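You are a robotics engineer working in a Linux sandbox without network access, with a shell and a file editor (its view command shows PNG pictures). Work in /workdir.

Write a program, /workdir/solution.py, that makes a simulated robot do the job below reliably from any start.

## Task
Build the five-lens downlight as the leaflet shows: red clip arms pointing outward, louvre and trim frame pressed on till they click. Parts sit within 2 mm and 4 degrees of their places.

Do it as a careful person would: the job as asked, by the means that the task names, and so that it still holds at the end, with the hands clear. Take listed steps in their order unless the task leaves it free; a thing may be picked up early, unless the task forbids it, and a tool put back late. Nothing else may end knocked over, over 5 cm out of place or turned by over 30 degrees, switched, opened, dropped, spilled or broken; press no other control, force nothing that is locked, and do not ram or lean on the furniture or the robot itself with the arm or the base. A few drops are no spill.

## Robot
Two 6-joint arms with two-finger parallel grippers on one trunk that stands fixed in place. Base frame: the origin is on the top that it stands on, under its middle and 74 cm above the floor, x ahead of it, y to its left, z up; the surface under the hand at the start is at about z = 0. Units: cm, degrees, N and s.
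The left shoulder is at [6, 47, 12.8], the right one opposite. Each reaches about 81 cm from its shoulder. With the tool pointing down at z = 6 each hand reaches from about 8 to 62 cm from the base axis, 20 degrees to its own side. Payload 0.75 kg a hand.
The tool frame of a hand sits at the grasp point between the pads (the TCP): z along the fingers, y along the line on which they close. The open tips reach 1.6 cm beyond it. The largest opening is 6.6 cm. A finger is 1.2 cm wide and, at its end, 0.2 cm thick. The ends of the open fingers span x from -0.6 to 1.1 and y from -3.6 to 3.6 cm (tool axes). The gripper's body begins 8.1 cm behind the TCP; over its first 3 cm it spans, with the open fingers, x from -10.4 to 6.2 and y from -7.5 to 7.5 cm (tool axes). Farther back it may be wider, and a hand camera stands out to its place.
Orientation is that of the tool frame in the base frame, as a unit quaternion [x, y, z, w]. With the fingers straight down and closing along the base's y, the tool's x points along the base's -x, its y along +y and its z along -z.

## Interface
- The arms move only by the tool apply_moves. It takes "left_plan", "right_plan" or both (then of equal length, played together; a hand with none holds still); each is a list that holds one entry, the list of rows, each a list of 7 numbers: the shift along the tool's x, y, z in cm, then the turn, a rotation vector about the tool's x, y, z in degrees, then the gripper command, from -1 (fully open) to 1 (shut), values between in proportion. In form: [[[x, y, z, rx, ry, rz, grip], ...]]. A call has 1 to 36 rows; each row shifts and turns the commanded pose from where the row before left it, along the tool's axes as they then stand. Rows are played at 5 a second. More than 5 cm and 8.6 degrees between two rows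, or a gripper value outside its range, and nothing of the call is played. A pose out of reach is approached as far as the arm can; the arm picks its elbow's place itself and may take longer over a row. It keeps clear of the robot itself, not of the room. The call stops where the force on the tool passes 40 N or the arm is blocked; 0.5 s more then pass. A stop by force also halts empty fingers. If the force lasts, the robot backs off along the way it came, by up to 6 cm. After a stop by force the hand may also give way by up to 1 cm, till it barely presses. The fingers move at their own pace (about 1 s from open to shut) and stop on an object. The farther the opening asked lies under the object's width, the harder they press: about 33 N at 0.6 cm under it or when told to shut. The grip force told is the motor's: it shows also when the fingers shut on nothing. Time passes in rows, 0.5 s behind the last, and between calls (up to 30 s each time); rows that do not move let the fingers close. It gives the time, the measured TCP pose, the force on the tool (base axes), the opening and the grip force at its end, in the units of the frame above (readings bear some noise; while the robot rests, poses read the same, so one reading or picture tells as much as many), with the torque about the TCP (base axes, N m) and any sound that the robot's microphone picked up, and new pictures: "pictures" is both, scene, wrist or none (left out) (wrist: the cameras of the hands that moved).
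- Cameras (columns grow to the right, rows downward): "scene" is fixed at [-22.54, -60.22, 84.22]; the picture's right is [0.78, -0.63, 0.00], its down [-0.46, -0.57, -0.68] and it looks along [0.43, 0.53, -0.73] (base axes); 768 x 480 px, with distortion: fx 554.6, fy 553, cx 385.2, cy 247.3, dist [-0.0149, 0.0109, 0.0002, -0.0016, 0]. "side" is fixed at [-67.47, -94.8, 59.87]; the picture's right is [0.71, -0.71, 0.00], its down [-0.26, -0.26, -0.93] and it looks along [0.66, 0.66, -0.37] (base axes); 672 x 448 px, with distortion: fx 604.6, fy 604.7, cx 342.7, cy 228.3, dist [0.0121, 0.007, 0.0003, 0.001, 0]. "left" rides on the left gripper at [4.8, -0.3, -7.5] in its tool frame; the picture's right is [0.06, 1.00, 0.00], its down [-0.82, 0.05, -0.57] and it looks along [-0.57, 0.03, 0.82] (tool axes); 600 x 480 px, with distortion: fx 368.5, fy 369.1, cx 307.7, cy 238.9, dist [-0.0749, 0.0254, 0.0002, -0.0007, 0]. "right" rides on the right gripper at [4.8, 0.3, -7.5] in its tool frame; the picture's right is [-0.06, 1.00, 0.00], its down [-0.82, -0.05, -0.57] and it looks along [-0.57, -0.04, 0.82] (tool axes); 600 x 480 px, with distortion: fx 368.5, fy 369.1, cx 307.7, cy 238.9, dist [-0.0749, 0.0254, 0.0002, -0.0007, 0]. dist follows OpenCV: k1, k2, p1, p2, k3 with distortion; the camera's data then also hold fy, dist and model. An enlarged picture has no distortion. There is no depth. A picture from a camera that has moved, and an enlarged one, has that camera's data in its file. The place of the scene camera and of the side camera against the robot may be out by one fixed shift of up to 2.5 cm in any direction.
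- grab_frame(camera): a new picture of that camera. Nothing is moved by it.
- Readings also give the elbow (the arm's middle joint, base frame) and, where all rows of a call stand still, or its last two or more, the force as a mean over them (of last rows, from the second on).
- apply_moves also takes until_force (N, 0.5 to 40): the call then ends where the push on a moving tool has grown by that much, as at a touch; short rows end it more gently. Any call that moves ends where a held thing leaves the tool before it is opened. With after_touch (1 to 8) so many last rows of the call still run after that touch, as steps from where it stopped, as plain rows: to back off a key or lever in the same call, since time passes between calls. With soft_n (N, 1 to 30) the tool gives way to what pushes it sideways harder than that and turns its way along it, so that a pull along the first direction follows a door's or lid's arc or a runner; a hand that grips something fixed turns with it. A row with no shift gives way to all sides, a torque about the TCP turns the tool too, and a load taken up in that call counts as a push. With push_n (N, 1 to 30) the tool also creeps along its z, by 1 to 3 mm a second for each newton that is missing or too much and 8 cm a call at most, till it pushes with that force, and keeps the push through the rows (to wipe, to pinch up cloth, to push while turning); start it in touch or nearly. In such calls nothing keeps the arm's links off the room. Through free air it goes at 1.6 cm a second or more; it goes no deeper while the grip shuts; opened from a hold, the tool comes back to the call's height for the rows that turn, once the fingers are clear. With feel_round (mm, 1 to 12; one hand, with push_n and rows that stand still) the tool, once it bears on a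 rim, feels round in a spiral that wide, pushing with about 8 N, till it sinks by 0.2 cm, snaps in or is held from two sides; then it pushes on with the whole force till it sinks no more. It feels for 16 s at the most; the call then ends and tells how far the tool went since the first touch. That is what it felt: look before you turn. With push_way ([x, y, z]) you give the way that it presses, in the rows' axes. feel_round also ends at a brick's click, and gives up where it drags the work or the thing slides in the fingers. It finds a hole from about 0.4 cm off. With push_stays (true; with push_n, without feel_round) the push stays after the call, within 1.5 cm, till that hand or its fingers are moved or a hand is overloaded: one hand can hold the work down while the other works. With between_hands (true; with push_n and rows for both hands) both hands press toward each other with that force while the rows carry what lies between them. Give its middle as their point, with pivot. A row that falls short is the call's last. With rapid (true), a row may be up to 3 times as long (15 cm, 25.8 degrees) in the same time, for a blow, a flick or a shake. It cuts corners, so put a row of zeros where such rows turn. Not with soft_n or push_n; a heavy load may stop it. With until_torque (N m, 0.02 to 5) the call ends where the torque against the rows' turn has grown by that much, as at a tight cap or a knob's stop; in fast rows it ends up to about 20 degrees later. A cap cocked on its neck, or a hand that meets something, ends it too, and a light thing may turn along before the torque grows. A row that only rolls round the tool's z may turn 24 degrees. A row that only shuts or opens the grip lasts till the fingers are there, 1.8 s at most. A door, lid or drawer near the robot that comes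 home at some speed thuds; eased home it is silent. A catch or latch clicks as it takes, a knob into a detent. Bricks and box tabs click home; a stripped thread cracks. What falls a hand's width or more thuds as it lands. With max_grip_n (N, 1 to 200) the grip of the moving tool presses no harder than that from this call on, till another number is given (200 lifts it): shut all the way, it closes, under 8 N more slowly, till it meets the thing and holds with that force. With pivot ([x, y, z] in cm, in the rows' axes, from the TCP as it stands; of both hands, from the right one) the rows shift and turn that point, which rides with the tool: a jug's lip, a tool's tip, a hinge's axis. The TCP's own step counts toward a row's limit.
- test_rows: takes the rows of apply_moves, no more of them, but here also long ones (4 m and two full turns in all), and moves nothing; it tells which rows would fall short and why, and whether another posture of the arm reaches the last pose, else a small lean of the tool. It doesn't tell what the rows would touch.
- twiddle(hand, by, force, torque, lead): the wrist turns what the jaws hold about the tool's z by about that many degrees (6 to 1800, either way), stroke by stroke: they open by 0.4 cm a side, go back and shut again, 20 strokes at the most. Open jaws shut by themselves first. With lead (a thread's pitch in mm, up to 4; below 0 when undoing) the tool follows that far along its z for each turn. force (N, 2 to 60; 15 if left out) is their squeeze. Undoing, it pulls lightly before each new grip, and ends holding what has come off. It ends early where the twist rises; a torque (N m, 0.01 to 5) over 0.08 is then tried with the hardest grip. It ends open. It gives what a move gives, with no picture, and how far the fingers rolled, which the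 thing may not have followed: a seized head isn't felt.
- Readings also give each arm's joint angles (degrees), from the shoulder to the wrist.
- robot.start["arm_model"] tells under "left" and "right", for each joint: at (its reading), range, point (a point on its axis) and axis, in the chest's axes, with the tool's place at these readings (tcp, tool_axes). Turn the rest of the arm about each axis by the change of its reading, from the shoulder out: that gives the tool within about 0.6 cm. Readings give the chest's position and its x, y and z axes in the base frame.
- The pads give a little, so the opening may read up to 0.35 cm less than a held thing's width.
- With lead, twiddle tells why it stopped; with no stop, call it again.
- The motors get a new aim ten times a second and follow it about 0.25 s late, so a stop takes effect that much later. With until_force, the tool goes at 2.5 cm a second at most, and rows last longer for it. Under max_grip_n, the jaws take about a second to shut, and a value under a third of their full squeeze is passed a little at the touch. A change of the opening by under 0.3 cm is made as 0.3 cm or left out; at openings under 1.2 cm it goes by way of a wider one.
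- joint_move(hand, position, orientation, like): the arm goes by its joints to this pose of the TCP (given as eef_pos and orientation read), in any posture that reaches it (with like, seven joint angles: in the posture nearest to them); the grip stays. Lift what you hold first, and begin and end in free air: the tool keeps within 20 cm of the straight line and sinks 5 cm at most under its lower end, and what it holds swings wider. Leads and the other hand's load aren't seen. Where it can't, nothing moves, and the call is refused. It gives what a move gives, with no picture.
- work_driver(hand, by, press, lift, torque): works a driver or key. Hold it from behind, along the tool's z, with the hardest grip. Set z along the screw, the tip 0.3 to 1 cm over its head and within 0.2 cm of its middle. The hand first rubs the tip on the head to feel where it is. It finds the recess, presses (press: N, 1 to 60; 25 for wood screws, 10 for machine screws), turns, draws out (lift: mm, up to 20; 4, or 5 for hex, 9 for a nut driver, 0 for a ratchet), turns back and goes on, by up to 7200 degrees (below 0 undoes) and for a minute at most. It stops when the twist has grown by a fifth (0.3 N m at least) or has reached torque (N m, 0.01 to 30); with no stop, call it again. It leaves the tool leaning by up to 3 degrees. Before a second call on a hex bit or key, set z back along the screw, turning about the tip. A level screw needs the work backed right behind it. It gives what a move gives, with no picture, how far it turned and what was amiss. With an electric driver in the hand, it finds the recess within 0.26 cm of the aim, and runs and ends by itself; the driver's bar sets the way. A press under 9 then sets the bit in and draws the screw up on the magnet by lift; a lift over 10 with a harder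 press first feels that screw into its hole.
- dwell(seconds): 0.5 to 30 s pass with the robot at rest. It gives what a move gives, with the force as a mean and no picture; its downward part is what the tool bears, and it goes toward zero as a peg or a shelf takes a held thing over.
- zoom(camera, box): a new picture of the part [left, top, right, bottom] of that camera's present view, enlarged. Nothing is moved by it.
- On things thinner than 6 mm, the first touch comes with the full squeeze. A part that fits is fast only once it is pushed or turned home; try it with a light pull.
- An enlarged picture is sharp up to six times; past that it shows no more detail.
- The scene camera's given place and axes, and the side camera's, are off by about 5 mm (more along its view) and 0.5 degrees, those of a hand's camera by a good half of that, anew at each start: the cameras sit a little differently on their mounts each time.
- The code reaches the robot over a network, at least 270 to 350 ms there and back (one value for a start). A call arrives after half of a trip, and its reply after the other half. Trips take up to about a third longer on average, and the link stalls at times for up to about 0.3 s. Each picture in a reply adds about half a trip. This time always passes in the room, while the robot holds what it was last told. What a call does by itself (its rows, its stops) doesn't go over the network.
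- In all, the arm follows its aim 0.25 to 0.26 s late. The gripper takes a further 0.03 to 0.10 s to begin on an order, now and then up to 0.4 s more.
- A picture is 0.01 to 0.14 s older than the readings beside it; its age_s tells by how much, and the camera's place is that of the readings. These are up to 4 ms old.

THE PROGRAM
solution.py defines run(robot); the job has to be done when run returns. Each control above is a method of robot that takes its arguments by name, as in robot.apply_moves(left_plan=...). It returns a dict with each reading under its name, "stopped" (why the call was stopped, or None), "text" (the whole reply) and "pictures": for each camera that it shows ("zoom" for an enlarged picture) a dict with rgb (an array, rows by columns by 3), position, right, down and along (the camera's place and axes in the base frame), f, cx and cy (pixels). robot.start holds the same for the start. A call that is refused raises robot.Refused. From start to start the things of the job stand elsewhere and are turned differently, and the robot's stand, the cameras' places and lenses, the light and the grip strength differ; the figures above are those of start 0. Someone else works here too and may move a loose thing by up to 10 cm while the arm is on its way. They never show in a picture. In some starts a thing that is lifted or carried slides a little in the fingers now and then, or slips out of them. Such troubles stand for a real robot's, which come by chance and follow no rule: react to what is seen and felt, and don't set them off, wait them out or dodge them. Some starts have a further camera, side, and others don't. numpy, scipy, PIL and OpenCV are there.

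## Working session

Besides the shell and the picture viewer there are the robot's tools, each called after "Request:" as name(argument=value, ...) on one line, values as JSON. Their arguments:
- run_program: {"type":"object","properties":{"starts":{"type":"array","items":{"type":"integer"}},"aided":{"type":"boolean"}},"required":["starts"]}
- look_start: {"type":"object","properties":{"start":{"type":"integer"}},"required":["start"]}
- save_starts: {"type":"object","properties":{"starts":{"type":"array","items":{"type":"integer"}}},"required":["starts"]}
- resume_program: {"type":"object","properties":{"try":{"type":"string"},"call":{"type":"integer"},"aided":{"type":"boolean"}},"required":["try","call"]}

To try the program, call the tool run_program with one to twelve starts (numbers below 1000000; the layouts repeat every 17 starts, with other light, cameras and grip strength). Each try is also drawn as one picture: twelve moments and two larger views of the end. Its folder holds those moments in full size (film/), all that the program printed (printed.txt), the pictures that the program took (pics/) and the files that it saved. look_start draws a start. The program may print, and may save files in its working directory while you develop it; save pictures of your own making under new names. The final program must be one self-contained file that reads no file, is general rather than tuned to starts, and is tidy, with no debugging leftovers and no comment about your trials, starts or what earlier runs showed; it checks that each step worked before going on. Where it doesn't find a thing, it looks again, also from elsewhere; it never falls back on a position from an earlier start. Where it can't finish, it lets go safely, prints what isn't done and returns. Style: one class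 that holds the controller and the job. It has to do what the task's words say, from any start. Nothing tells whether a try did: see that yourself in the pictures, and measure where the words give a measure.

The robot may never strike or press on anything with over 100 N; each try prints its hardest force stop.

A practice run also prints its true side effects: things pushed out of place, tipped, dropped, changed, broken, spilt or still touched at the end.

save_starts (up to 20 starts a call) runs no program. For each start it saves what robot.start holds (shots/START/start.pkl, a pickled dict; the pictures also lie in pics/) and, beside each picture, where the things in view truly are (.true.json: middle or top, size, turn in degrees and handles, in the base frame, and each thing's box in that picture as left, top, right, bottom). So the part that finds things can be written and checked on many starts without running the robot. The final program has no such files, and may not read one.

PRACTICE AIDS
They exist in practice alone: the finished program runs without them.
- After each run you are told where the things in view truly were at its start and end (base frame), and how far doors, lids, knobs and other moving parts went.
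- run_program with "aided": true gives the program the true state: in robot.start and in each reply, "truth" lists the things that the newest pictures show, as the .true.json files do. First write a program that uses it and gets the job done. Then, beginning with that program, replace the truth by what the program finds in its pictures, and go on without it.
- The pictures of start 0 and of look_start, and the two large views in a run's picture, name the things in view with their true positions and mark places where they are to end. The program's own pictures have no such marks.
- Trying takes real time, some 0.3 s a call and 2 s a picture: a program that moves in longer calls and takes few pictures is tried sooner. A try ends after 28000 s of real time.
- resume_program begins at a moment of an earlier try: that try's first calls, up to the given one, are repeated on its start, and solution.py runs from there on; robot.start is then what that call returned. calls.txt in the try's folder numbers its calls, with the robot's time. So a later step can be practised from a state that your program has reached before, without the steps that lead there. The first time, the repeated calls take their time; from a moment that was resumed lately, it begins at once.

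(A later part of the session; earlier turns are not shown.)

```bash
cd /workdir && cat dev/src/e_motion.py dev/src/f_sight.py
```

```text
# ------------------------------------------------------------- controller and job

SIDE_WALL, FRONT_WALL = 57.5, 64.0  # the arms keep inside these
MAST_BALLS = np.array([[0, 0, 2.5, 6.0]] + [[-0.27 * z, 0, z, 3.8] for z in range(8, 70, 4)])
FOOT_BALLS = np.array([[x, y, z, r] for x, y, _ in SHOULDER.values() for z, r in ((0, 8), (12, 8.5))])
PARKED = {"left": standing(32, 44, 180, 22), "right": standing(32, -47, 180, 22)}
SITE_BALLS = np.array([[x, 0, 2, 3.2 if abs(x) < 8 else 2.0] for x in range(-10, 11, 2)])
APPROACH = 9.0  # a part is first looked at from this far above its grasp
PLAY = 1.3  # the fingers open this much wider than the part
HOVER = 3.0  # a part is lined up this far above its seat
AWAY = {"left": np.array([-0.5, -1, 0]), "right": np.array([-0.5, 1, 0])}  # where reach runs out
HOPELESS = 100  # moves that cost this much are not tried


def pauses(kind):
    """Where a held part pauses on its way into a seat, far enough aside for the camera to see
    the body below it."""
    aside = 2.0 + 0.75 * WIDTH[kind]
    first = shift(-5, 1.5 * aside) if kind == "clip" else shift(0, aside)
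    return first @ shift(z=HOVER + 3.5), shift(0, aside, HOVER), shift(0, -aside, HOVER)


@dataclass(eq=False)
class Thing:
    """Something on the table.  A part has a pose in the hand while it is held, and
    a seat in the body's frame once it is fitted."""
    kind: str
    pose: np.ndarray
    in_hand: np.ndarray = None
    seat: np.ndarray = None
    fast: bool = False  # whether it has clicked
    seen_by: str = None  # the hand that has last seen it from close by
    evidence: float = 0.0  # how well a picture has matched it where it is
    misses: int = 0  # failed attempts to fit it with its present grasp


class Setback(Exception):
    """An attempt went wrong in a way that another attempt may put right."""


class Downlight:
    """Drives the two arms and builds the downlight step by step."""

    def __init__(self, robot):
        self.robot = robot
        self.state = robot.start
        self.random = np.random.default_rng(0)
        self.offsets = {hand: np.zeros(6) for hand in HANDS}  # true joint angles less read ones
        self.doubt = {hand: np.diag([0.5, 0.6, 0.8, 2.5, 2.5, 3.0]) ** 2 for hand in HANDS}
        self.aim = {hand: self.joints(hand) for hand in HANDS}  # commanded joint angles
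        self.slack = {hand: np.zeros(6) for hand in HANDS}
        self.aim_known = {hand: False for hand in HANDS}
        self.opening = {hand: FULL_GAP for hand in HANDS}
        self.mount = {}
        self.held = {hand: None for hand in HANDS}
        self.clicks = 0  # how many have been heard
        self.balked = []  # (hand, posture, penalty) of moves that have gone wrong
        self.things = []
        self.body = Thing("body", np.eye(4))
        self.site = np.eye(4)  # where the body is to stand
        self.last_seen = []  # where to look first for something that has gone missing
        self.mislaid = False  # whether a part that has gone missing may lie on the body
        self.product = shape_of("body")  # the body with all that has been fitted to it

    # ---- readings

    def joints(self, hand):
        tool = shift(*self.state[f"{hand}_eef_pos"])
        tool[:3, :3] = Rotation.from_quat(self.state[f"{hand}_orientation"]).as_matrix()
        return posture(hand, tool @ TOOL_TO_PINCH, reached=True) + self.offsets[hand]

    def pose(self, hand):
        return hand_pose(hand, self.joints(hand))

    def gap(self, hand):
        return self.state[f"{hand}_finger_gap"]

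    # ---- moving

    def rows(self, hand, postures):
        commands = np.array([self.aim[hand], *postures]) - self.offsets[hand]
        tools = hand_pose(hand, commands) @ inv(TOOL_TO_PINCH)
        grip = 1 - 2 * self.opening[hand] / FULL_GAP
        return [[*map(float, seen_from(a, b)), grip] for a, b in zip(tools, tools[1:])]

    def play(self, hand, postures, rest=1, **options):
        """Lead the command through postures.  Returns False if the call was cut short."""
        postures = list(postures)
        postures += [postures[-1] if postures else self.aim[hand]] * rest
        for first in range(0, len(postures), 36):
            batch = postures[first:first + 36]
            lag = self.aim[hand] - self.joints(hand)
            plan = {f"{hand}_plan": [self.rows(hand, batch)]}
            try:
                self.state = self.robot.apply_moves(**plan, **options)
            except self.robot.Refused as refusal:
                raise Setback("a move was refused") from refusal
            self.clicks += bool(re.search("heard:.*(snap|click)", self.state["text"]))
            if self.state["stopped"] or "out of reach" in self.state["text"]:
                self.aim[hand], self.slack[hand] = self.joints(hand), np.zeros(6)
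                self.aim_known[hand] = False
                return False
            self.aim[hand] = batch[-1]
            taken_up = batch[-1] - self.joints(hand) - lag
            self.slack[hand] = np.clip(self.slack[hand] + taken_up, -DEAD_BAND, DEAD_BAND)
        return True

    def reset_aim(self, hand):
        """Command the pose that the hand has, since rows only ever add to the command."""
        joints = self.joints(hand)
        try:
            self.state = self.robot.joint_move(hand=hand, position=self.state[f"{hand}_eef_pos"],
                                               orientation=self.state[f"{hand}_orientation"])
        except self.robot.Refused:
            return
        self.aim[hand], self.aim_known[hand] = joints, True

    def lead(self, hand, change):
        """What each joint's command needs in addition to get over its friction."""
        share = np.clip(np.abs(change) / [0.04, 0.08, 0.08, 0.08, 0.08, 0.12], 0, 1) ** 2
        return share * (DEAD_BAND * np.sign(change) - self.slack[hand]) * [1, 1, 1, 0, 0, 1]

    def glide(self, hand, goal, pace=1.5, rest=1, **options):
        """Move the measured pose along a straight line to goal, pace cm to a row."""
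        here = self.pose(hand)
        step = between(here, goal)
        count = int(max(norm(step[:3]) / pace, norm(step[3:]) / (3 * pace))) + 1
        line = np.array([moved(here, step * n / count) for n in range(1, count + 1)])
        changes = posture(hand, line) - self.joints(hand)
        if np.isnan(changes).any() or np.abs(np.diff(changes, axis=0, prepend=0)).max() > 30:
            return False
        return self.play(hand, self.aim[hand] + self.lead(hand, changes[-1]) + changes, rest, **options)

    def nudge(self, hand, error):
        """One small move that takes out an error, above all in x, y and heading."""
        weights = np.array([30, 30, 10, 1, 1, 5.0])
        rates = jacobian(hand, self.joints(hand)) * weights[:, None]
        change = np.linalg.solve(rates.T @ rates + np.diag([1, 8, 4, 1, 1, 0.2]), rates.T @ (weights * error))
        return self.play(hand, [self.aim[hand] + self.lead(hand, change) + change * [1, 1, 1, 0.8, 0.8, 1]])

    def settle(self, hand, goal, within=0.06, tries=8):
        """Nudge the hand until it rests on goal.  Returns whether it does."""
        for _ in range(tries):
            error = between(self.pose(hand), goal)
            if norm(error[:2]) < within and np.all(
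                    np.abs(error[2:]) < np.array([0.0, 0.7, 0.7, 0.1]) + 2 * within):
                return True
            error[2:5] -= np.clip(error[2:5], [-0.04, -0.4, -0.4], [0.04, 0.4, 0.4])
            if norm(error[:3]) > 2 or norm(error[3:]) > 6 or not self.nudge(hand, error):
                return False
        return False

    def reach(self, hand, goal, within=0.15, pace=1.5):
        """Glide to goal and settle there."""
        if not self.glide(hand, goal, pace):
            raise Setback("the arm was stopped")
        self.settle(hand, goal, within)
        if norm(between(self.pose(hand), goal)[:3]) > 0.3 + 2 * within:
            raise Setback("the arm fell short")

    def set_opening(self, hand, opening):
        self.opening[hand] = float(np.clip(opening, 0, FULL_GAP))
        self.play(hand, [], rest=2)

    # ---- keeping clear

    def carried(self, thing):
        return (thing if thing.seat is None else self.body) in self.held.values()

    def clearance(self, balls, ignore=(), floor=0.0):
        """Least distance from balls to the table and the things on it."""
        centres, radii = balls[..., :3], balls[..., 3]
        room = centres[..., 2] - floor
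        for thing in self.things:
            if thing not in ignore and not self.carried(thing):
                for planes in bounds_of(thing.kind):
                    planes = planes @ inv(thing.pose)
                    room = np.minimum(room, (centres @ planes[:, :3].T + planes[:, 3]).max(-1))
        return (room - radii).min(-1)

    def arm_room(self, hand, joints, extra=None, ignore=(), floor=0.0, other_parked=False):
        """Least distance from an arm to the room, the things and the rest of the robot."""
        result = np.full(joints.shape[:-1], -9.0)
        possible = joint_room(hand, joints - self.offsets[hand]) >= 0
        balls = arm_balls(hand, joints[possible], extra)
        other = HANDS[hand == "left"]
        other_joints = posture(other, PARKED[other]) if other_parked else self.joints(other)
        trunk = np.vstack([MAST_BALLS, arm_balls(other, other_joints, finger_balls(5)[::8])])
        room = self.clearance(balls, ignore, floor)
        room = np.minimum(room, ([FRONT_WALL, SIDE_WALL] - balls[..., :2] - balls[..., 3:]).min((-1, -2)))
        for mine, fixed in ((balls, trunk), (balls[..., len(UPPER_ARM_BALLS) + 1:, :], FOOT_BALLS)):
            square = ((mine[..., :3] ** 2).sum(-1)[..., None] + (fixed[:, :3] ** 2).sum(-1)
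                      - 2 * mine[..., :3] @ fixed[:, :3].T)
            apart = np.sqrt(np.maximum(square, 0)) - mine[..., 3:] - fixed[:, 3]
            room = np.minimum(room, apart.min((-1, -2)))
        result[possible] = room
        return result

    def load_balls(self, hand):
        """Balls round the fingertips and round what they hold, with a margin."""
        balls = np.array([[0, side * self.gap(hand) / 2, z, 1.5] for side in SIDES for z in (1, 5)])
        part = self.held[hand]
        return np.vstack([balls, placed_balls(part.in_hand, part_balls(part.kind))]) if part else balls

    def routes(self, hand, start, end):
        """Lists of postures that lead clear of everything from start to end, shortest first."""
        extra = self.load_balls(hand)

        def room(joints):
            return self.arm_room(hand, joints, extra, floor=2.5)

        def clear(a, b):
            line = room(np.linspace(a, b, int(np.abs(b - a).max() / 3) + 3))
            return line.min() >= min(0.5, line[0] - 0.3, line[-1] - 0.3)

        start = np.clip(start, *(np.add(limit[hand], self.offsets[hand]) + margin
                                 for limit, margin in ((JOINT_LOW, 0.01), (JOINT_HIGH, -0.01))))
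        if clear(start, end):
            yield [end]
        middle = (start + end) / 2
        for size in (8, 20, 40):
            detours = middle + self.random.normal(size=(120, 6)) * size * [1, 1, 1, 0.6, 0.6, 2]
            detours = detours[room(detours) > 2]
            for via in detours[np.argsort(norm(detours - middle, axis=1))][:25]:
                if clear(start, via) and clear(via, end):
                    yield [via, end]
        for _ in range(150):
            vias = np.array([start, end]) + self.random.normal(size=(2, 6)) * [15, 20, 25, 10, 20, 30]
            if room(vias).min() > 2 and clear(start, vias[0]) and clear(*vias) and clear(vias[1], end):
                yield [*vias, end]

    @staticmethod
    def path(hand, corners, pace):
        """Postures along straight joint moves, with the hand no more than pace cm apart."""
        postures = []
        for a, b in zip(corners, corners[1:]):
            time = np.linspace(0, 1, 41)
            line = hand_pose(hand, a + (b - a) * time[:, None])
            steps = np.array([between(p, q) for p, q in zip(line, line[1:])])
            cost = np.maximum((norm(steps[:, :3], axis=1) + 0.03 * norm(steps[:, 3:], axis=1)) / pace,
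                              norm(steps[:, 3:], axis=1) / 7.5)
            total = np.r_[0, np.cumsum(cost + 1e-6)]
            marks = np.cumsum([0.4, 0.7] + [1.0] * int(max(total[-1] - 1, 0)) + [0.7, 0.35])
            share = np.interp(marks / marks[-1] * total[-1], total, time)
            postures += list(a + (b - a) * share[:, None])
        return postures

    def passable(self, hand, postures):
        """Whether the robot's own check lets the hand follow postures."""
        stride = len(postures) // 35 + 1
        rows = self.rows(hand, postures[::-1][::stride][::-1])
        try:
            return "fall short" not in self.robot.test_rows(**{f"{hand}_plan": [rows]})["text"]
        except self.robot.Refused:
            return False

    def travel(self, hand, goal):
        """Bring the hand through free air to goal.  Returns whether it got there."""
        if not self.aim_known[hand]:
            self.reset_aim(hand)
        start, end = self.aim[hand], posture(hand, goal)
        if joint_room(hand, end - self.offsets[hand]) < 0:
            return False
        for _, route in zip(range(6), self.routes(hand, start, end)):
            postures = self.path(hand, [start, *route], 3.0 if self.held[hand] else 4.5)
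            if self.passable(hand, postures):
                if not self.play(hand, postures, rest=2):
                    return False
                last = end - [start, *route][-2]
                self.slack[hand] = np.where(np.abs(last) > 2, DEAD_BAND * np.sign(last), self.slack[hand])
                return True
        return False

    def park(self, hand):
        there = norm(between(self.pose(hand), PARKED[hand]) / [1, 1, 1, 3, 3, 3]) < 6
        return there or self.travel(hand, PARKED[hand])

    def make_way_for(self, hand):
        if not self.park(HANDS[hand == "left"]):
            raise Setback("the other arm could not make way")

    # ---- seeing

    def grab(self, hand):
        """A picture from a hand's camera, with the readings that go with it."""
        self.play(hand, [], pictures="wrist")
        return self.state["pictures"][hand]

    def calibrate(self, hand):
        """Find from the look of the fingertips where the camera sits on the hand."""
        picture = self.grab(hand)
        mount, gap = inv(self.pose(hand)) @ camera_pose(picture), self.gap(hand)
        view = masked(make_view(picture, mount), [finger_corners(gap, side, 3.2, 7.2) for side in SIDES])
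        guesses = variants(view, np.eye(4), depths=(-0.05, 0, 0.05))
        found = locate(view, finger_shape(gap, 0.05), guesses, 21, spread=(1.0, 0.01))
        self.mount[hand] = inv(found.pose) @ mount if found.support > 0.5 else mount
        return found.support > 0.5

    def view(self, hand, picture, load=False):
        """A hand's picture without what the robot hides.  With load, the fingertips and
< truncated lines 303-309 >
...nd).corners)], 7)
        return view

    def look(self, hand):
        return self.view(hand, self.grab(hand))

    def holder(self):
        return next((hand for hand in HANDS if self.held[hand]), None)

    def known(self, kind):
        """The things of a kind that are known and not yet fitted."""
        return [thing for thing in self.things if thing.kind == kind and thing.seat is None]

    def assembly(self):
        return [thing for thing in self.things if thing.kind == "body" or thing.seat is not None]

    def shape(self, thing):
        return self.product if thing.kind == "body" else shape_of(thing.kind)

    def neighbours(self, thing):
        """Shapes and poses of the things that may show beside or in front of a thing."""
        return [(self.shape(other), other.pose) for other in self.things
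                if other is not thing and other.seat is None and other.kind != "leaflet"
                and other not in self.held.values() and norm((other.pose - thing.pose)[:2, 3])
                < self.shape(other).high[0] + self.shape(thing).high[0] + 2]

    def note(self, kind, pose, thing=None):
        """Record where a thing is.  What is fitted to the body goes with it."""
        if thing is None and kind not in SMALL:
            thing = self.body if kind == "body" else next(iter(self.known(kind)), None)
        thing = thing or Thing(kind, pose)
        if thing not in self.things:
            self.things.append(thing)
        thing.pose = pose
        if kind == "body":
            for part in self.things:
                if part.seat is not None:
                    part.pose = pose @ part.seat
        return thing

    def level(self, hand, fits):
        """Learn a hand's joint offsets from fits of things that lie flat on the table."""
        doubt = self.doubt[hand] + np.diag([0.05, 0.1, 0.1, 0.25, 0.25, 0.2]) ** 2
        rates, change = jacobian(hand, self.joints(hand)), np.zeros(6)
        for found in fits:
            lever = (found.pose - self.pose(hand))[:3, 3]
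            effect = np.vstack([rates[2] + np.radians(np.cross(rates[3:].T, lever)[:, 2]), rates[3:5]])
            flat = standing(*found.pose[:2, 3], heading_of(found.pose))
            miss = between(found.pose, flat)[2:5] - effect @ change
            noise = 4 * found.covariance[2:5, 2:5] + np.diag([0.15, 0.8, 0.8]) ** 2
            weight = inv(effect @ doubt @ effect.T + noise)
            if miss @ weight @ miss < 16:
                gain = doubt @ effect.T @ weight
                change, doubt = change + gain @ miss, doubt - gain @ effect @ doubt
        self.doubt[hand] = doubt
        self.offsets[hand], self.aim[hand] = self.offsets[hand] + change, self.aim[hand] + change

    def find_leaflet(self, view, guesses):
        found = locate(view, shape_of("leaflet"), guesses, 27, keep=5, spread=(3, 2))
        if found.support > 0.5 and found.share > 0.2:
            self.note("leaflet", grounded(view, found.pose, 0.0))

    def table_view(self, hand, picture):
        """A hand's picture without the robot and the leaflet."""
        solids = [box(-1, 1, -1, 1, -1, 1) * 0.8 * ball[3] + ball[:3] for ball in MAST_BALLS[:10]]
        solids += [carry(leaflet.pose, shape_of("leaflet").corners) for leaflet in self.known("leaflet")]
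        return masked(self.view(hand, picture), solids)

    def sight(self, view, kind, kit=None, height=0.0):
        """The best fit of a long thing, where it is known to be or anywhere else, or None."""
        shape = self.product if kind == "body" else shape_of(kind)
        under = [] if kit is None else [(shape_of("kit"), kit)]
        facing = {"kit": [np.ones(3), -np.ones(3)], "body": [self.body.pose[:3, X]]}.get(kind)
        fits = find_long(view, shape, kit, under, height, facing)
        for thing in self.known(kind):
            fits = [found for found in fits if found.support * found.share > thing.evidence - 0.15
                    or norm((found.pose - thing.pose)[:2, 3]) < 14]
            found = locate(view, shape, variants(view, thing.pose, (-2, 0, 2)), 21, under, keep=2, spread=(1.0, 2.0))
            if found.support > 0.65 and found.share > (0.15 if kind == "kit" else 0.45):
                fits.append(found)
        return max(fits, key=lambda found: found.support + 0.2 * found.share, default=None)

    def take_stock(self, hand):
        """Look through a hand's camera and bring the list of things up to date.  Returns
        those that were seen."""
        picture = self.grab(hand)
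        view, before = self.table_view(hand, picture), self.pose(hand)
        taken = [thing.kind for thing in self.things if thing.seat is not None or thing in self.held.values()]
        fits = {kind: self.sight(view, kind) for kind in ("kit", "body", "carrier", "louvre", "trim") if kind not in taken}
        fits = {kind: found for kind, found in fits.items() if found}
        self.level(hand, fits.values())
        seen = []
        for kind, found in fits.items():
            pose = self.pose(hand) @ inv(before) @ found.pose
            if kind == "body" and self.body.seen_by:
                if norm(between(self.body.pose, pose) / [1, 1, 2, 9, 9, 4]) < 2.5:
                    pose = self.body.pose
                else:
                    self.body.seen_by = None
            seen.append(self.note(kind, pose))
            seen[-1].evidence = found.support * found.share

        view = self.view(hand, picture)
        for leaflet in self.known("leaflet"):
            if shows(view, carry(leaflet.pose, np.linspace([0, -21, 0], [0, 21, 0], 20))).mean() > 0.4:
                self.find_leaflet(view, variants(view, leaflet.pose, (-4, 0, 4), slides=(-3, 0, 3)))
        view = self.table_view(hand, picture)
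        kit = next((thing.pose for thing in self.known("kit")), None)
        under = [] if kit is None else [(shape_of("kit"), kit)]
        if "board" not in taken:
            found = self.sight(view, "board", kit, 1.5)
            seen += [self.note("board", found.pose)] if found else []
        view = masked(view, [carry(part.pose, shape_of(part.kind).corners) for part in self.assembly()
                             if not self.carried(part)], 2)
        for kind in SMALL:
            seen += self.note_small(view, kind, kit, under) if self.free_seats(kind) else []
        for thing in list(self.things):
            if thing.kind in SEATS and thing.seat is None and thing not in seen + list(self.held.values()):
                if shows(view, carry(thing.pose, part_balls(thing.kind)[:, None, :3]
                                     + box(-1, 1, -1, 1, 0, 0)).reshape(-1, 3)).mean() > 0.9:
                    self.things.remove(thing)
        return seen

    def note_small(self, view, kind, kit, under):
        """Record the loose lenses or clips that a view shows, and return them."""
        large = [thing for thing in self.things if thing.kind not in (kind, "kit", "leaflet", "lens")
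                 or thing.seat is not None]
        seen = []
        for score, mark in spot(view, MARKS[kind][0], [0], 24, kit):
            x, y = mark[:2, 3]
            covered = any((planes @ inv(thing.pose) @ [x, y, thing.pose[2, 3] + 0.1, 1]).max() < 0.3
                          for thing in large if not self.carried(thing)
                          for planes in bounds_of(thing.kind))
            if score < 0.35 or covered:
                continue
            on_kit = kit is not None and np.all(np.abs(inv(kit) @ [x, y, 0, 1])[:2] < shape_of("kit").high[:2])
            found = find_small(view, kind, (x, y, 0.6 * on_kit), under)
            if found.support < {"lens": 0.66, "clip": 0.5}[kind] or found.share < 0.7:
                continue
            distance = {thing: norm(mark_of(kind, thing.pose) - mark_of(kind, found.pose))
                        for thing in self.known(kind) if thing not in self.held.values()}
            if all(distance[thing] > 1.5 for thing in seen):
                near = [thing for thing in distance if distance[thing] < 3.5 and thing not in seen]
                seen.append(self.note(kind, found.pose, min(near, key=distance.get, default=None)))
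        return seen

    def track(self, view, thing, reach=15, steady=False):
        """Fit a thing close to where it is expected.  With steady, its height is well known."""
        guesses = variants(view, thing.pose, (-2, 0, 2), (0,) if steady else (-0.03, 0, 0.03))
        swing = 0.7 if thing.kind == "lens" else 2.0 if steady else 3.0  # a lens's outline hides its tilt
        found = locate(view, self.shape(thing), guesses, reach, self.neighbours(thing), keep=2,
                       spread=(1.0, swing), firm=np.array([0, 0, 0.2]) if steady else None)
        self.log("  track", thing.kind, round(found.support, 2), seen_from(thing.pose, found.pose))
        if (found.support < (0.38 if thing is self.body else 0.45)
                or steady and abs((found.pose - thing.pose)[2, 3]) > 0.9):
            raise Setback(f"the {thing.kind} is not where it was")
        return found.pose

    def dropped(self, hand):
        return self.held[hand] and self.gap(hand) < WIDTH[self.held[hand].kind] - 0.6

    def check_hold(self, hand, picture, strict=True, margin=0.18):
        """See how the hand holds its part.  Returns whether the part has slid in the fingers, which
        is believed if it makes the picture match better by margin."""
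        part, pose = self.held[hand], self.pose(hand)
        if self.dropped(hand):
            raise Setback(f"the {part.kind} is not in the fingers")
        view, shape, before = self.view(hand, picture, load=True), self.shape(part), pose @ part.in_hand
        others = [(finger_shape(max(self.gap(hand), WIDTH[part.kind]) + 0.08, 9), pose)] + [
            (self.shape(thing), thing.pose) for thing in self.things
            if thing is not part and thing.seat is None and norm((thing.pose - pose)[:2, 3]) < 40]
        found = kept = fit(view, shape, before, others, reaches=(3, 2), spread=(0.01, 0.1))
        if kept.support < 0.88 - margin:
            found = find_held(view, part, shape, pose, others)
            self.log("    refit", round(found.support, 2), seen_from(before, found.pose))
            if found.support < kept.support + min(margin, 0.5 * kept.support):
                found = kept
        self.log("  hold", round(kept.support, 2), round(found.support, 2), seen_from(before, found.pose))
        if found.support < (0.3 if part.kind == "lens" else 0.45):
            part.misses += 1
            if strict:
                raise Setback(f"the {part.kind} is not seen in the fingers")
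            return False
        part.in_hand = inv(pose) @ found.pose
        return norm(between(before, found.pose) / [1, 1, 1, 10, 10, 10]) > 0.15

    # ---- searching

    def vantages(self, hand, target, distance, steep=10, across=False):
        """Hand poses from which the camera sees the pose target, the most convenient first.
        The line of sight should be steep degrees off the vertical.  With across, the target's
        length should lie across the picture, above the fingertips."""
        angles = np.array(list(product(range(0, 360, 15), (-5, 10, 20, 30, 40, 50, 60))), float)
        slant = target @ turn(Z, angles[:, 0]) @ turn(Y, angles[:, 1])
        poses = slant @ shift(z=distance) @ turn(Y, -12 if across else -20) @ shift(-4.4, 0, -9.15)
        joints = posture(hand, poses)
        room = self.arm_room(hand, joints, self.load_balls(hand), floor=4.0)
        sight = carry(slant, np.array([[0, 0, z] for z in np.linspace(4, distance, 12)]))
        hidden = (norm(sight[:, :, None] - MAST_BALLS[:, :3], axis=-1) < MAST_BALLS[:, 3]).any((1, 2))
        cost = (np.abs(np.nan_to_num(joints) - self.joints(hand)).max(1) / 6 + 40 * hidden
                + np.abs(angles[:, 1] - steep) * (1 + (steep > 30)) - 2 * np.minimum(room, 4)
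                + across * 60 * np.cos(np.radians(angles[:, 0])) ** 2)
        return [poses[i] for i in np.argsort(cost) if room[i] > 1]

    def face(self, hand, target, distance, steep=10, across=False, anew=False):
        """Bring a hand's camera to where it sees target.  Returns whether that worked."""
        self.make_way_for(hand)
        if not self.held[hand]:
            self.opening[hand] = FULL_GAP
        poses = [pose for pose in self.vantages(hand, target, distance, steep, across)
                 if not anew or norm(between(self.pose(hand), pose)[3:]) > 22]
        return any(self.travel(hand, pose) for pose in poses[:3])

    def hints(self, kinds):
        """Places where the scene camera shows something like these parts."""
        for hand in HANDS:
            self.park(hand)
        picture = self.robot.grab_frame(camera="scene")["pictures"]["scene"]
        view, places = make_view(picture, camera_pose(picture)), []
        kit = next((thing.pose for thing in self.known("kit")), None)
        for kind in kinds:
            shape, headings = (MARKS[kind][0], [0]) if kind in SMALL else (shape_of(kind), np.arange(0, 180, 6))
            spots = [pose[:2, 3] for score, pose in spot(view, shape, headings, 20, kit) if score > 0.3]
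            places += [place for place in spots if self.clearance(np.array([[*place, 1, 0]]), floor=-9) > 4][:3]
        return places

    def missing(self, wanted):
        return [kind for kind in dict.fromkeys(wanted) if len(self.known(kind)) < wanted.count(kind)]

    def search(self, wanted, near=()):
        """Look until the wanted kinds of part are known: near the given places, where the
        scene camera hints, and then all over the table."""
        def places():
            yield from near
            yield from self.hints(self.missing(wanted))
            for side, x, y in product(SIDES, (45, 25, 5), (42, 24, 6)):
                yield np.array([x, side * y]) + self.random.uniform(-3, 3, 2)

        for x, y in places() if self.missing(wanted) else ():
            hand = min(HANDS, key=lambda hand: abs(SHOULDER[hand][Y] - y) + 30 * bool(self.held[hand]))
            if self.face(hand, shift(x, y), 34):
                self.take_stock(hand)
            if not self.missing(wanted):
                break
        return not self.missing(wanted)

    def survey(self):
        """Find the leaflet, calibrate both hands and look the table over."""
        picture = self.state["pictures"]["scene"]
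        self.find_leaflet(make_view(picture, camera_pose(picture)), [
            standing(*place) for place in product(range(25, 60, 10), range(-20, 21, 10), range(-14, 15, 7))])
        for hand in HANDS:
            self.park(hand)
            self.calibrate(hand)
        self.look_round()

    def look_round(self):
        for hand, side in zip(HANDS[::-1], SIDES[::-1]):
            for x, y in ((34, 30), (14, 26), (8, 8), (30, 6)):
                if self.face(hand, shift(x, side * y), 42):
                    self.take_stock(hand)
```

```bash
cd /workdir && cat dev/src/g_plan.py; head -20 dev/src/f_sight.py
```

```text
    # ---- planning

    def pose_costs(self, hand, poses, ignore=()):
        """How awkward hand poses are for the arm; infinite where it cannot take them up."""
        joints = posture(hand, poses)
        room = self.arm_room(hand, joints, ignore=ignore, other_parked=True)
        freedom = joint_room(hand, joints - self.offsets[hand])
        stretch = np.maximum(-38 - joints[..., 2], 0) / 12
        cost = tilt_of(poses) / 20 + np.maximum(2.5 - room, 0) + np.maximum(4 - freedom, 0) / 2 + stretch ** 2
        for other, balked, penalty in self.balked:
            cost += (other == hand) * penalty * np.exp(-(norm(joints - balked, axis=-1) / 25) ** 2)
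        return np.where(room > 0.3, cost, np.inf)

    def on_body(self, pose):
        return bool(np.all(np.abs(inv(self.body.pose) @ pose[:, 3] - [0, 0, 5, 1]) < [9, 2, 3.4, 1]))

    def pick_costs(self, hand, thing, pose=None, chosen=slice(None)):
        """Cost of picking a thing up, for each of its symmetries (rows) and grasps (columns)."""
        kind, pose = thing.kind, thing.pose if pose is None else pose
        choices, awkward = (values[chosen] for values in grasps(kind))
        poses = (pose @ symmetries(kind))[:, None] @ choices
        roll = np.abs(poses[..., 2, 1])
        cost = np.where(roll < 0.56, awkward + 60 * np.maximum(roll - 0.15, 0), np.inf)
        cost += self.on_body(pose) * tilt_of(poses) / 5
        ignore = [thing] + self.assembly() * (kind == "body" or self.on_body(pose))
        for stage in (poses, poses @ shift(z=APPROACH), shift(z=5) @ poses):
            cost[cost < np.inf] += self.pose_costs(hand, stage[cost < np.inf], ignore) / 2
        fingers = np.vstack([finger_balls(WIDTH[kind] + spare) for spare in (0, PLAY)])
        floor = carry(pose, shape_of(kind).corners)[:, 2].min()
        floor -= 1.0 * on_stands(kind, pose)
        tips = placed_balls(poses[cost < np.inf], fingers)
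        room = self.clearance(tips, [thing] + ignore * (kind != "lens"), floor - 0.3)
        squeeze = 8 * np.maximum(0.6 - room, 0) + 30 * np.maximum(-room, 0)
        cost[cost < np.inf] += np.where((room > -0.7) & (tips[..., 2].min(-1) > floor - 0.25), squeeze, np.inf)
        return cost

    def place_costs(self, hand, kind, seat, choices):
        """Cost of bringing a part to a seat (in the base frame), by symmetry and grasp."""
        seats = (seat @ symmetries(kind, True))[:, None]
        poses = np.array([seats @ stage @ choices for stage in (np.eye(4), *pauses(kind))])
        return self.pose_costs(hand, poses, self.assembly()).sum(0) / 2

    def direct_costs(self, hand, kind, seat, spare=0.6):
        """For each grasp, the cost of fitting a part to a seat with it, with spare cm of reach left."""
        choices, costs = grasps(kind)
        good = suits(kind, choices)
        costs = np.full(len(costs), np.inf)
        costs[good] = self.place_costs(hand, kind, shift(*AWAY[hand] * spare) @ seat, choices[good]).min(0)
        return costs

    def free_places(self, balls, ignore):
        """Poses in the middle of the table at which balls have room, with that room."""
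        x, y, heading = np.array(list(product(range(16, 44, 3), range(-27, 28, 3), range(0, 360, 15)))).T
        poses = turn(Z, heading)
        poses[:, 0, 3], poses[:, 1, 3] = x, y
        room = self.clearance(placed_balls(poses, balls), ignore, floor=-9)
        return poses[room > 1.2], room[room > 1.2]

    def moving_costs(self, hand, site):
        """For each grasp of the body, the cost of setting it down at a site with it."""
        poses = (site @ symmetries("body"))[:, None] @ grasps("body")[0]
        return sum(self.pose_costs(hand, shift(*AWAY[hand][:2], z) @ poses, self.assembly()) for z in (0, 7)).min(0)

    def building_cost(self, site, picks, spare):
        """Cost of fitting the remaining parts at a site, given the costs of picking them up."""
        total = 0.0
        for kind in dict.fromkeys(self.to_do()):
            seats = self.free_seats(kind)
            for seat in seats[::max(len(seats) - 1, 1)]:
                fitting = {hand: 2 * self.direct_costs(hand, kind, site @ seat, spare) for hand in HANDS}
                easiest = min(costs.min() for costs in fitting.values())
                if easiest > HOPELESS and kind == self.to_do()[0]:
                    return np.inf
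                for part in self.known(kind):
                    direct = min((picks[hand, part] + fitting[hand]).min() for hand in HANDS)
                    regrasp = easiest + min(picks[hand, part].min() for hand in HANDS)
                    if kind == "board":  # it is hard to pick up from the bare table
                        total += min(direct, regrasp + 200, 300)
                    else:
                        total += min(direct, regrasp + 20, 80) / (1 + (kind in SMALL))
                total += min(easiest / 2, 30)
        return total

    def choose_site(self):
        """Where to build, or None for where the body is, and the loose parts that are in the way."""
        body = self.body
        parts = [thing for thing in self.things if thing.kind in SEATS and thing.seat is None]
        picks = {(hand, part): self.pick_costs(hand, part).min(0) for hand in HANDS for part in parts + [body]}
        movable = [part for part in parts if part.kind != "board" and not self.holder()
                   and min(picks[hand, part].min() for hand in HANDS) < 20]
        sites, room = self.free_places(SITE_BALLS, self.assembly() + movable)
        balls, in_way = placed_balls(sites, SITE_BALLS), np.zeros((len(sites), len(movable)), bool)
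        for blocks, part in zip(in_way.T, movable):
            apart = self.clearance(balls, [thing for thing in self.things if thing is not part], floor=-9)
            blocks[:] = apart < 1.2
            room = np.where(blocks, room, np.minimum(room, apart))
        bother = 20 + 35 * in_way.sum(1) - 3 * np.minimum(room, 4)
        order = np.argsort(norm(sites[:, :2, 3] - [28, 1], axis=1) + bother / 8 + 99 * (sites[:, 1, 0] < 0))
        options = []
        for i in order[:60]:
            moving = min(((0 if self.holder() else picks[hand, body]) + self.moving_costs(hand, sites[i])).min()
                         for hand in ([self.holder()] if self.holder() else HANDS))
            options.append((self.building_cost(sites[i], picks, 2.0) + bother[i] + moving, sites[i],
                            [part for part, blocks in zip(movable, in_way[i]) if blocks]))
        here = standing(*body.pose[:2, 3], heading_of(body.pose))
        if not self.holder() and self.clearance(placed_balls(here, SITE_BALLS), self.assembly(), floor=-9) > 0:
            options.append((self.building_cost(here, picks, 1.5) - 12, None, []))
        best, site, blockers = min(options, key=lambda option: option[0], default=(np.inf, None, []))
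        if best == np.inf:
            raise Setback("there is no room to build")
        return site, blockers

    def choose_rest(self, hand, seats):
        """Where to set the held part down, so that it can best be fitted to one of the seats from
        there, or without seats, so that it is out of the way."""
        part = self.held[hand]
        kind, grasp = part.kind, inv(part.in_hand)
        if on_stands(kind, part.pose):
            return part.pose
        balls = part_balls(kind) + [0, 0, 0, 1.0]
        places, room = self.free_places(balls, [])
        body = self.body.pose
        taken = carry(np.array([body, self.site]), SITE_BALLS[:, :3]).reshape(-1, 3)
        places = places[norm(carry(places, balls[:, :3])[:, :, None] - taken, axis=-1).min((1, 2)) > 6]
        wanted = [28, 0 if seats else 22 * np.sign(SHOULDER[hand][Y])]
        fitting = {other: np.min([self.direct_costs(other, kind, body @ seat) for seat in seats], 0)
                   for other in HANDS if seats}
        usual = ATTITUDES[kind][0] if kind in SMALL else np.eye(4)
        as_it_lay = turn(Z, -heading_of(part.pose)) @ shift(*-part.pose[:3, 3]) @ part.pose
        options = []
        for extra, attitude in ((0, usual), (30, as_it_lay)):
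            poses = places @ resting(kind, attitude)
            cost = sum(self.pose_costs(hand, shift(z=z) @ poses @ grasp) for z in (0, 7)) / 2 + extra
            cost += norm(poses[:, :2, 3] - wanted, axis=1) / 4
            for i in [i for i in np.argsort(cost + self.random.uniform(0, 3, len(cost))) if cost[i] < np.inf][:60]:
                after = [(self.pick_costs(other, part, shift(*AWAY[other]) @ poses[i], costs < np.inf)
                          + costs[costs < np.inf]).min(initial=np.inf) for other, costs in fitting.items()]
                options.append((cost[i] + min(after + [50]), poses[i]))
            if options and min(option[0] for option in options) < 30:
                break
        if not options:
            raise Setback(f"there is no room to set the {kind} down")
        return min(options, key=lambda option: option[0])[1]

    # ---- seeing

    def grab(self, hand):
        """A picture from a hand's camera, with the readings that go with it."""
        self.play(hand, [], pictures="wrist")
        return self.state["pictures"][hand]

    def calibrate(self, hand):
        """Find from the look of the fingertips where the camera sits on the hand."""
        picture = self.grab(hand)
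        mount, gap = inv(self.pose(hand)) @ camera_pose(picture), self.gap(hand)
        view = masked(make_view(picture, mount), [finger_corners(gap, side, 3.2, 7.2) for side in SIDES])
        guesses = variants(view, np.eye(4), depths=(-0.05, 0, 0.05))
        found = locate(view, finger_shape(gap, 0.05), guesses, 21, spread=(1.0, 0.01))
        self.mount[hand] = inv(found.pose) @ mount if found.support > 0.5 else mount
        return found.support > 0.5

    def view(self, hand, picture, load=False):
        """A hand's picture without what the robot hides.  With load, the fingertips and
```

```bash
cd /workdir && cat dev/src/h_job.py | head -270
```

```text
    # ---- handling parts

    def choose_grasp(self, hand, thing, extra):
        """The best grasp, given an extra cost for each.  The thing's pose is turned to suit it."""
        poses = thing.pose @ symmetries(thing.kind)
        choices = grasps(thing.kind)[0]
        swing = np.abs(posture(hand, poses[:, None] @ choices) - self.joints(hand)).max(-1)
        cost = self.pick_costs(hand, thing) + extra + np.nan_to_num(swing) / 60
        if cost.min() == np.inf:
            raise Setback(f"the {thing.kind} cannot be gripped as planned")
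        row, column = np.unravel_index(cost.argmin(), cost.shape)
        thing.pose = poses[row]
        return choices[column]

    def balk(self, hand, pose, penalty):
        """Make poses like this one less attractive from now on."""
        self.balked.append((hand, posture(hand, pose), penalty))

    def approach(self, hand, thing, extra):
        """Bring the open hand above a thing, look at it, and return the grasp for it."""
        self.make_way_for(hand)
        self.opening[hand] = min(WIDTH[thing.kind] + PLAY, FULL_GAP)
        thing.seen_by = None
        for _ in range(8):
            grasp = self.choose_grasp(hand, thing, extra)
            line = thing.pose @ grasp @ np.array([shift(z=z) for z in np.linspace(APPROACH, -0.6, 6)])
            if thing.seen_by and norm(between(self.pose(hand), line[0]) / [1, 1, 1, 5, 5, 5]) < 3.5:
                postures = posture(hand, line)
                if np.isfinite(postures).all() and self.passable(hand, postures):
                    return grasp
                self.balk(hand, thing.pose @ grasp, 60)
            elif self.travel(hand, line[0]):
                if thing not in self.take_stock(hand):
                    self.lose(thing)
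                    view = self.view(hand, self.state["pictures"][hand])
                    self.note(thing.kind, self.track(view, thing, 30), thing)
                thing.seen_by = hand
            else:
                self.balk(hand, thing.pose @ grasp, 30)
        raise Setback(f"there is no way to the {thing.kind}")

    def over_carrier(self, pose):
        """How far the fingertips of a hand at this pose are above the top of the lens carrier."""
        tips = box(-0.505, 0.505, -1.3, 1.3, 0, 0)
        return carry(inv(self.body.pose) @ pose, tips)[:, 2].min() - CARRIER_TOP

    def pick(self, hand, thing, extra=0.0):
        """Pick a thing up, steering the fingers round it by the hand's camera."""
        kind, grasp = thing.kind, self.approach(hand, thing, extra)
        self.log("grasp", seen_from(np.eye(4), grasp))
        astray = kind == "lens" and self.on_body(thing.pose)

        def goal(height=0.0):
            pose = thing.pose @ grasp
            return shift(z=astray * max(0.35 - self.over_carrier(pose), 0)) @ pose @ shift(z=height)

        self.balk(hand, goal(), 8)  # taken back once the grasp holds
        for height in (3.0, 0.7):
            self.reach(hand, goal(height), 0.12)
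            self.note(kind, self.track(self.look(hand), thing), thing)
        self.settle(hand, goal(0.35), 0.06, 4)
        if self.lower(hand, goal(), 0.15 if astray else 0.3) > 0.45:
            raise Setback(f"the fingers are blocked beside the {kind}")
        self.set_opening(hand, WIDTH[kind] - 1.0)
        thing.in_hand, thing.misses, self.held[hand] = inv(self.pose(hand)) @ thing.pose, 0, thing
        excess = self.gap(hand) - WIDTH[kind] + 0.1
        if excess < 0.2:
            thing.in_hand = squared(kind, thing.in_hand)
        if not -0.4 < excess < (0.1 if astray else 0.4 + 2 * abs(grasp[2, 1])):
            self.let_go(hand)
            self.lose(thing)
            raise Setback(f"the fingers missed the {kind}")
        self.glide(hand, shift(z=5) @ self.pose(hand), 1.0)
        self.check_hold(hand, self.grab(hand), margin=0.03)
        self.balked.pop()
        self.last_seen = []

    def lose(self, thing):
        """Strike a thing off the list, and remember where to look for it first."""
        self.last_seen, self.mislaid = [thing.pose[:2, 3]], True
        thing.seen_by = None
        if thing in self.things:
            self.things.remove(thing)

    def let_go(self, hand):
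        """Open the fingers a little and lift them clear."""
        part, self.held[hand] = self.held[hand], None
        self.note(part.kind, self.pose(hand) @ part.in_hand, part)
        self.set_opening(hand, max(WIDTH[part.kind], self.gap(hand)) + 0.9)
        self.glide(hand, shift(z=2.5) @ self.pose(hand), 0.6, rest=0)
        self.glide(hand, shift(z=4.5) @ self.pose(hand))

    def lower(self, hand, goal, stride=0.3):
        """Step down to goal, or until something bears the hand.  Returns the height that is left."""
        owed, free_aim = 0.0, self.aim[hand]
        while owed < 0.6:
            error = between(self.pose(hand), goal)
            height = -error[2]
            if height < 0.06:
                return height
            error[2] = -min(height + 0.03, stride)
            error[3:5] -= np.clip(error[3:5], -0.4, 0.4)
            if not self.nudge(hand, error * np.r_[[owed < 0.2] * 2, 1, [owed < 0.2] * 3]):
                raise Setback("the arm was stopped")
            sunk = height - (self.pose(hand) - goal)[2, 3]
            owed = max(owed - error[2] - 1.3 * sunk, 0.0)
            if sunk > 0.08:
                free_aim = self.aim[hand]
        self.play(hand, [free_aim])
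        return (self.pose(hand) - goal)[2, 3]

    def press(self, hand, most, sink):
        """Push straight down, harder and harder up to most newtons, until it clicks or the hand
        has sunk by sink."""
        start, nominal, top = self.aim[hand], self.joints(hand), self.pose(hand)
        give = -np.degrees(np.degrees(jacobian(hand, nominal)[2]) / 100 / STIFFNESS)  # per newton
        trim, clicks = np.zeros(6), self.clicks
        for force in range(4, most + 1, 2):
            if not self.play(hand, [start + give * force + trim]):
                return
            self.log("press", force, between(top, self.pose(hand)), self.state[f"{hand}_wrist_force"])
            if self.clicks > clicks or (top - self.pose(hand))[2, 3] > sink:
                break
            drift = ((self.pose(hand) - top) @ inv(WRIST_TO_PINCH))[:2, 3]
            trim += posture(hand, shift(*-drift) @ top) - nominal
        self.play(hand, np.linspace(self.aim[hand], start, 4)[1:])

    def press_home(self, part):
        """Press with both fingertips on the rim of a part that lies on its seat."""
        top = symmetries(part.kind) @ shift(z=shape_of(part.kind).high[2])
        touches = (top[:, None] @ turn(Y, [0, 6, -6, 12, -12])).reshape(-1, 4, 4)
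        costs = np.array([self.pose_costs(hand, part.pose @ touches, self.assembly()) for hand in HANDS])
        row, column = np.unravel_index(costs.argmin(), costs.shape)
        hand, touch, clicks = HANDS[row], touches[column], self.clicks
        self.see_body(hand)
        self.opening[hand] = PRESSED[part.kind]
        if not self.travel(hand, part.pose @ touch @ shift(z=6)):
            raise Setback(f"there is no way to the {part.kind}")
        for height in (3.0, 0.6):
            self.note("body", self.track(self.look(hand), self.body, 21))
            self.reach(hand, part.pose @ touch @ shift(z=height), 0.1)
        self.lower(hand, shift(z=-0.5) @ part.pose @ touch)
        self.press(hand, 36, 0.5)
        self.glide(hand, shift(z=5) @ self.pose(hand), 1.0)
        part.fast = self.clicks > clicks
        if self.inspect(hand, [part]) or not part.fast:
            raise Setback(f"the {part.kind} did not click")

    def set_down(self, hand, pose):
        """Stand the held part on the table at pose."""
        part = self.held[hand]
        if not self.travel(hand, shift(z=7) @ pose @ inv(part.in_hand)):
            self.balk(hand, pose @ inv(part.in_hand), 30)
            raise Setback(f"there is no way to set the {part.kind} down")
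        self.take_stock(hand)
        self.check_hold(hand, self.state["pictures"][hand], strict=False)
        under = self.known("kit") * int(on_stands(part.kind, pose))
        if self.clearance(placed_balls(pose, part_balls(part.kind)), under, floor=-9) < 0.3:
            raise Setback("something is in the way")
        goal = pose @ inv(part.in_hand)
        self.reach(hand, shift(z=1.2) @ goal, 0.3)
        self.lower(hand, shift(z=-1.5) @ goal)
        self.let_go(hand)
        part.seen_by = None

    def over_seat(self, hand, seat, height=0.0):
        """The hand's pose when its part is that far above a seat."""
        return self.body.pose @ seat @ shift(z=height) @ inv(self.held[hand].in_hand)

    def line_up(self, hand, seat):
        """Find the body exactly, and bring the held part over a seat.  The part hides its seat,
        so the body is seen from both sides, which also cancels errors in the hand's heading."""
        fits = []
        for pause in pauses(self.held[hand].kind):
            if fits:
                self.reach(hand, self.over_seat(hand, seat @ pause), 0.3)
            elif not self.travel(hand, self.over_seat(hand, seat @ pause)):
                self.balk(hand, self.over_seat(hand, seat, HOVER), 30)
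                raise Setback("there is no way to the body")
            picture = self.grab(hand)
            self.check_hold(hand, picture)
            self.body.seen_by = None
            fits.append(self.track(self.view(hand, picture), self.body, steady=True))
            self.note("body", fits[-1]).seen_by = hand
        self.log("two sides", seen_from(fits[1], fits[2]))
        self.note("body", moved(fits[1], between(fits[1], fits[2]) / 2))
        self.reach(hand, self.over_seat(hand, seat, height=HOVER), 0.2)

    def place(self, hand, seat):
        """Put the held part into a seat, given in the body's frame, and let go of it."""
        part, kind, clicks = self.held[hand], self.held[hand].kind, self.clicks
        self.line_up(hand, seat)
        for _ in range(4):
            self.reach(hand, self.over_seat(hand, seat, height=ENTRY[kind] + 0.5), 0.05, 0.8)
            if not self.check_hold(hand, self.grab(hand)):
                break
        else:
            part.misses += 1
            raise Setback(f"the {kind} keeps sliding in the fingers")
        self.log("entry", between(self.pose(hand), self.over_seat(hand, seat)))
        if kind == "lens":  # it is let go before the fingertips touch the carrier and jolt the others
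            goal = self.over_seat(hand, seat, height=max(0.15 - self.over_carrier(self.over_seat(hand, seat)), 0.55))
            if self.lower(hand, shift(z=0.1) @ goal, 0.2) < 0.1:
                self.settle(hand, goal, 0.1, 4)
        else:
            self.lower(hand, self.over_seat(hand, seat, height=-0.15))
        self.check_hold(hand, self.grab(hand), margin=0.12)
        error = seen_from(self.body.pose @ seat, self.pose(hand) @ part.in_hand)
        self.log("lowered", error)
        if (error[2] + 0.12 * abs(error[4]) * (kind not in SMALL) > ENTRY[kind] - 0.15
                or norm(error[:2]) > {"lens": 0.4, "clip": 0.28}.get(kind, 0.35)):
            self.glide(hand, shift(z=4) @ self.pose(hand), 0.8)
            part.misses += 1
            raise Setback(f"the {kind} did not go in")
        if kind in PRESSED and self.clicks == clicks:
            self.press(hand, 28, 0.25)
        self.let_go(hand)
        part.fast = kind in PRESSED and self.clicks > clicks
        self.set_seat(part, seat)

    # ---- checking

    def set_seat(self, part, seat):
        """Record that a part is in a seat, or with None, that it is not."""
        part.seat = seat
        self.product = assembled([thing for thing in self.things if thing.seat is not None])
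        self.note("body", self.body.pose)

    def side_view(self, hand, steep=20, anew=False, along=0.0):
        """A view of the body from the side, aimed that far along it; with anew, from somewhere
        else than last time.  None if the hand cannot get there."""
        target = standing(*self.body.pose[:2, 3], heading_of(self.body.pose), 3.0) @ shift(along)
        return self.look(hand) if self.face(hand, target, 20, steep, across=True, anew=anew) else None

    def see_body(self, hand):
        """Find the body with a hand's camera."""
        for _ in range(3):
            if not self.search(["body"], self.last_seen):
                break
            body, view = self.body, self.side_view(hand)
            if view is None:
                break
            try:
                self.note("body", self.track(view, body, 15 if body.seen_by == hand else 45))
                body.seen_by = hand
                return
            except Setback:
                if body not in self.take_stock(hand):
                    self.lose(body)
        raise Setback("the body cannot be seen")

    def judge(self, view, part):
        """How much a view speaks for a part being in its seat (above 0) or against it, and the
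        best fit of the part otherwise.  None if the view does not show the seat."""
        shape = shape_of(part.kind)
        rest = assembled([thing for thing in self.things if thing.seat is not None and thing is not part])
        others = [(rest, self.body.pose)]
        found = fit(view, shape, part.pose, others, spread=(0.1, 0.5) if part.kind == "lens" else (0.3, 3.0))
        if found.share < 0.4:
            return None
        limits = np.array([0.25, 0.25, 0.45 if part.kind in PRESSED else 0.3, 5, 6, 5])
        error = np.abs(seen_from(part.pose, found.pose) / limits).max()
        score = min(found.support - 0.48, 0.3 * (1 - error))
        self.log("judge", part.kind, round(found.support, 2), round(found.share, 2), seen_from(part.pose, found.pose))
        if part.kind == "lens":
            strays = [locate(view, shape, part.pose @ guesses, 3, others, keep=4, reaches=(4, 3, 2, 2), spread=(0.15, 4))
                      for guesses in ASTRAY[:1 if score > 0.2 else None]]
            self.log("   wedged", *[round(stray.support, 2) for stray in strays])
            stray = max((stray for stray in strays if abs(seen_from(part.pose, stray.pose)[X]) < PITCH / 2 + 0.05),
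```

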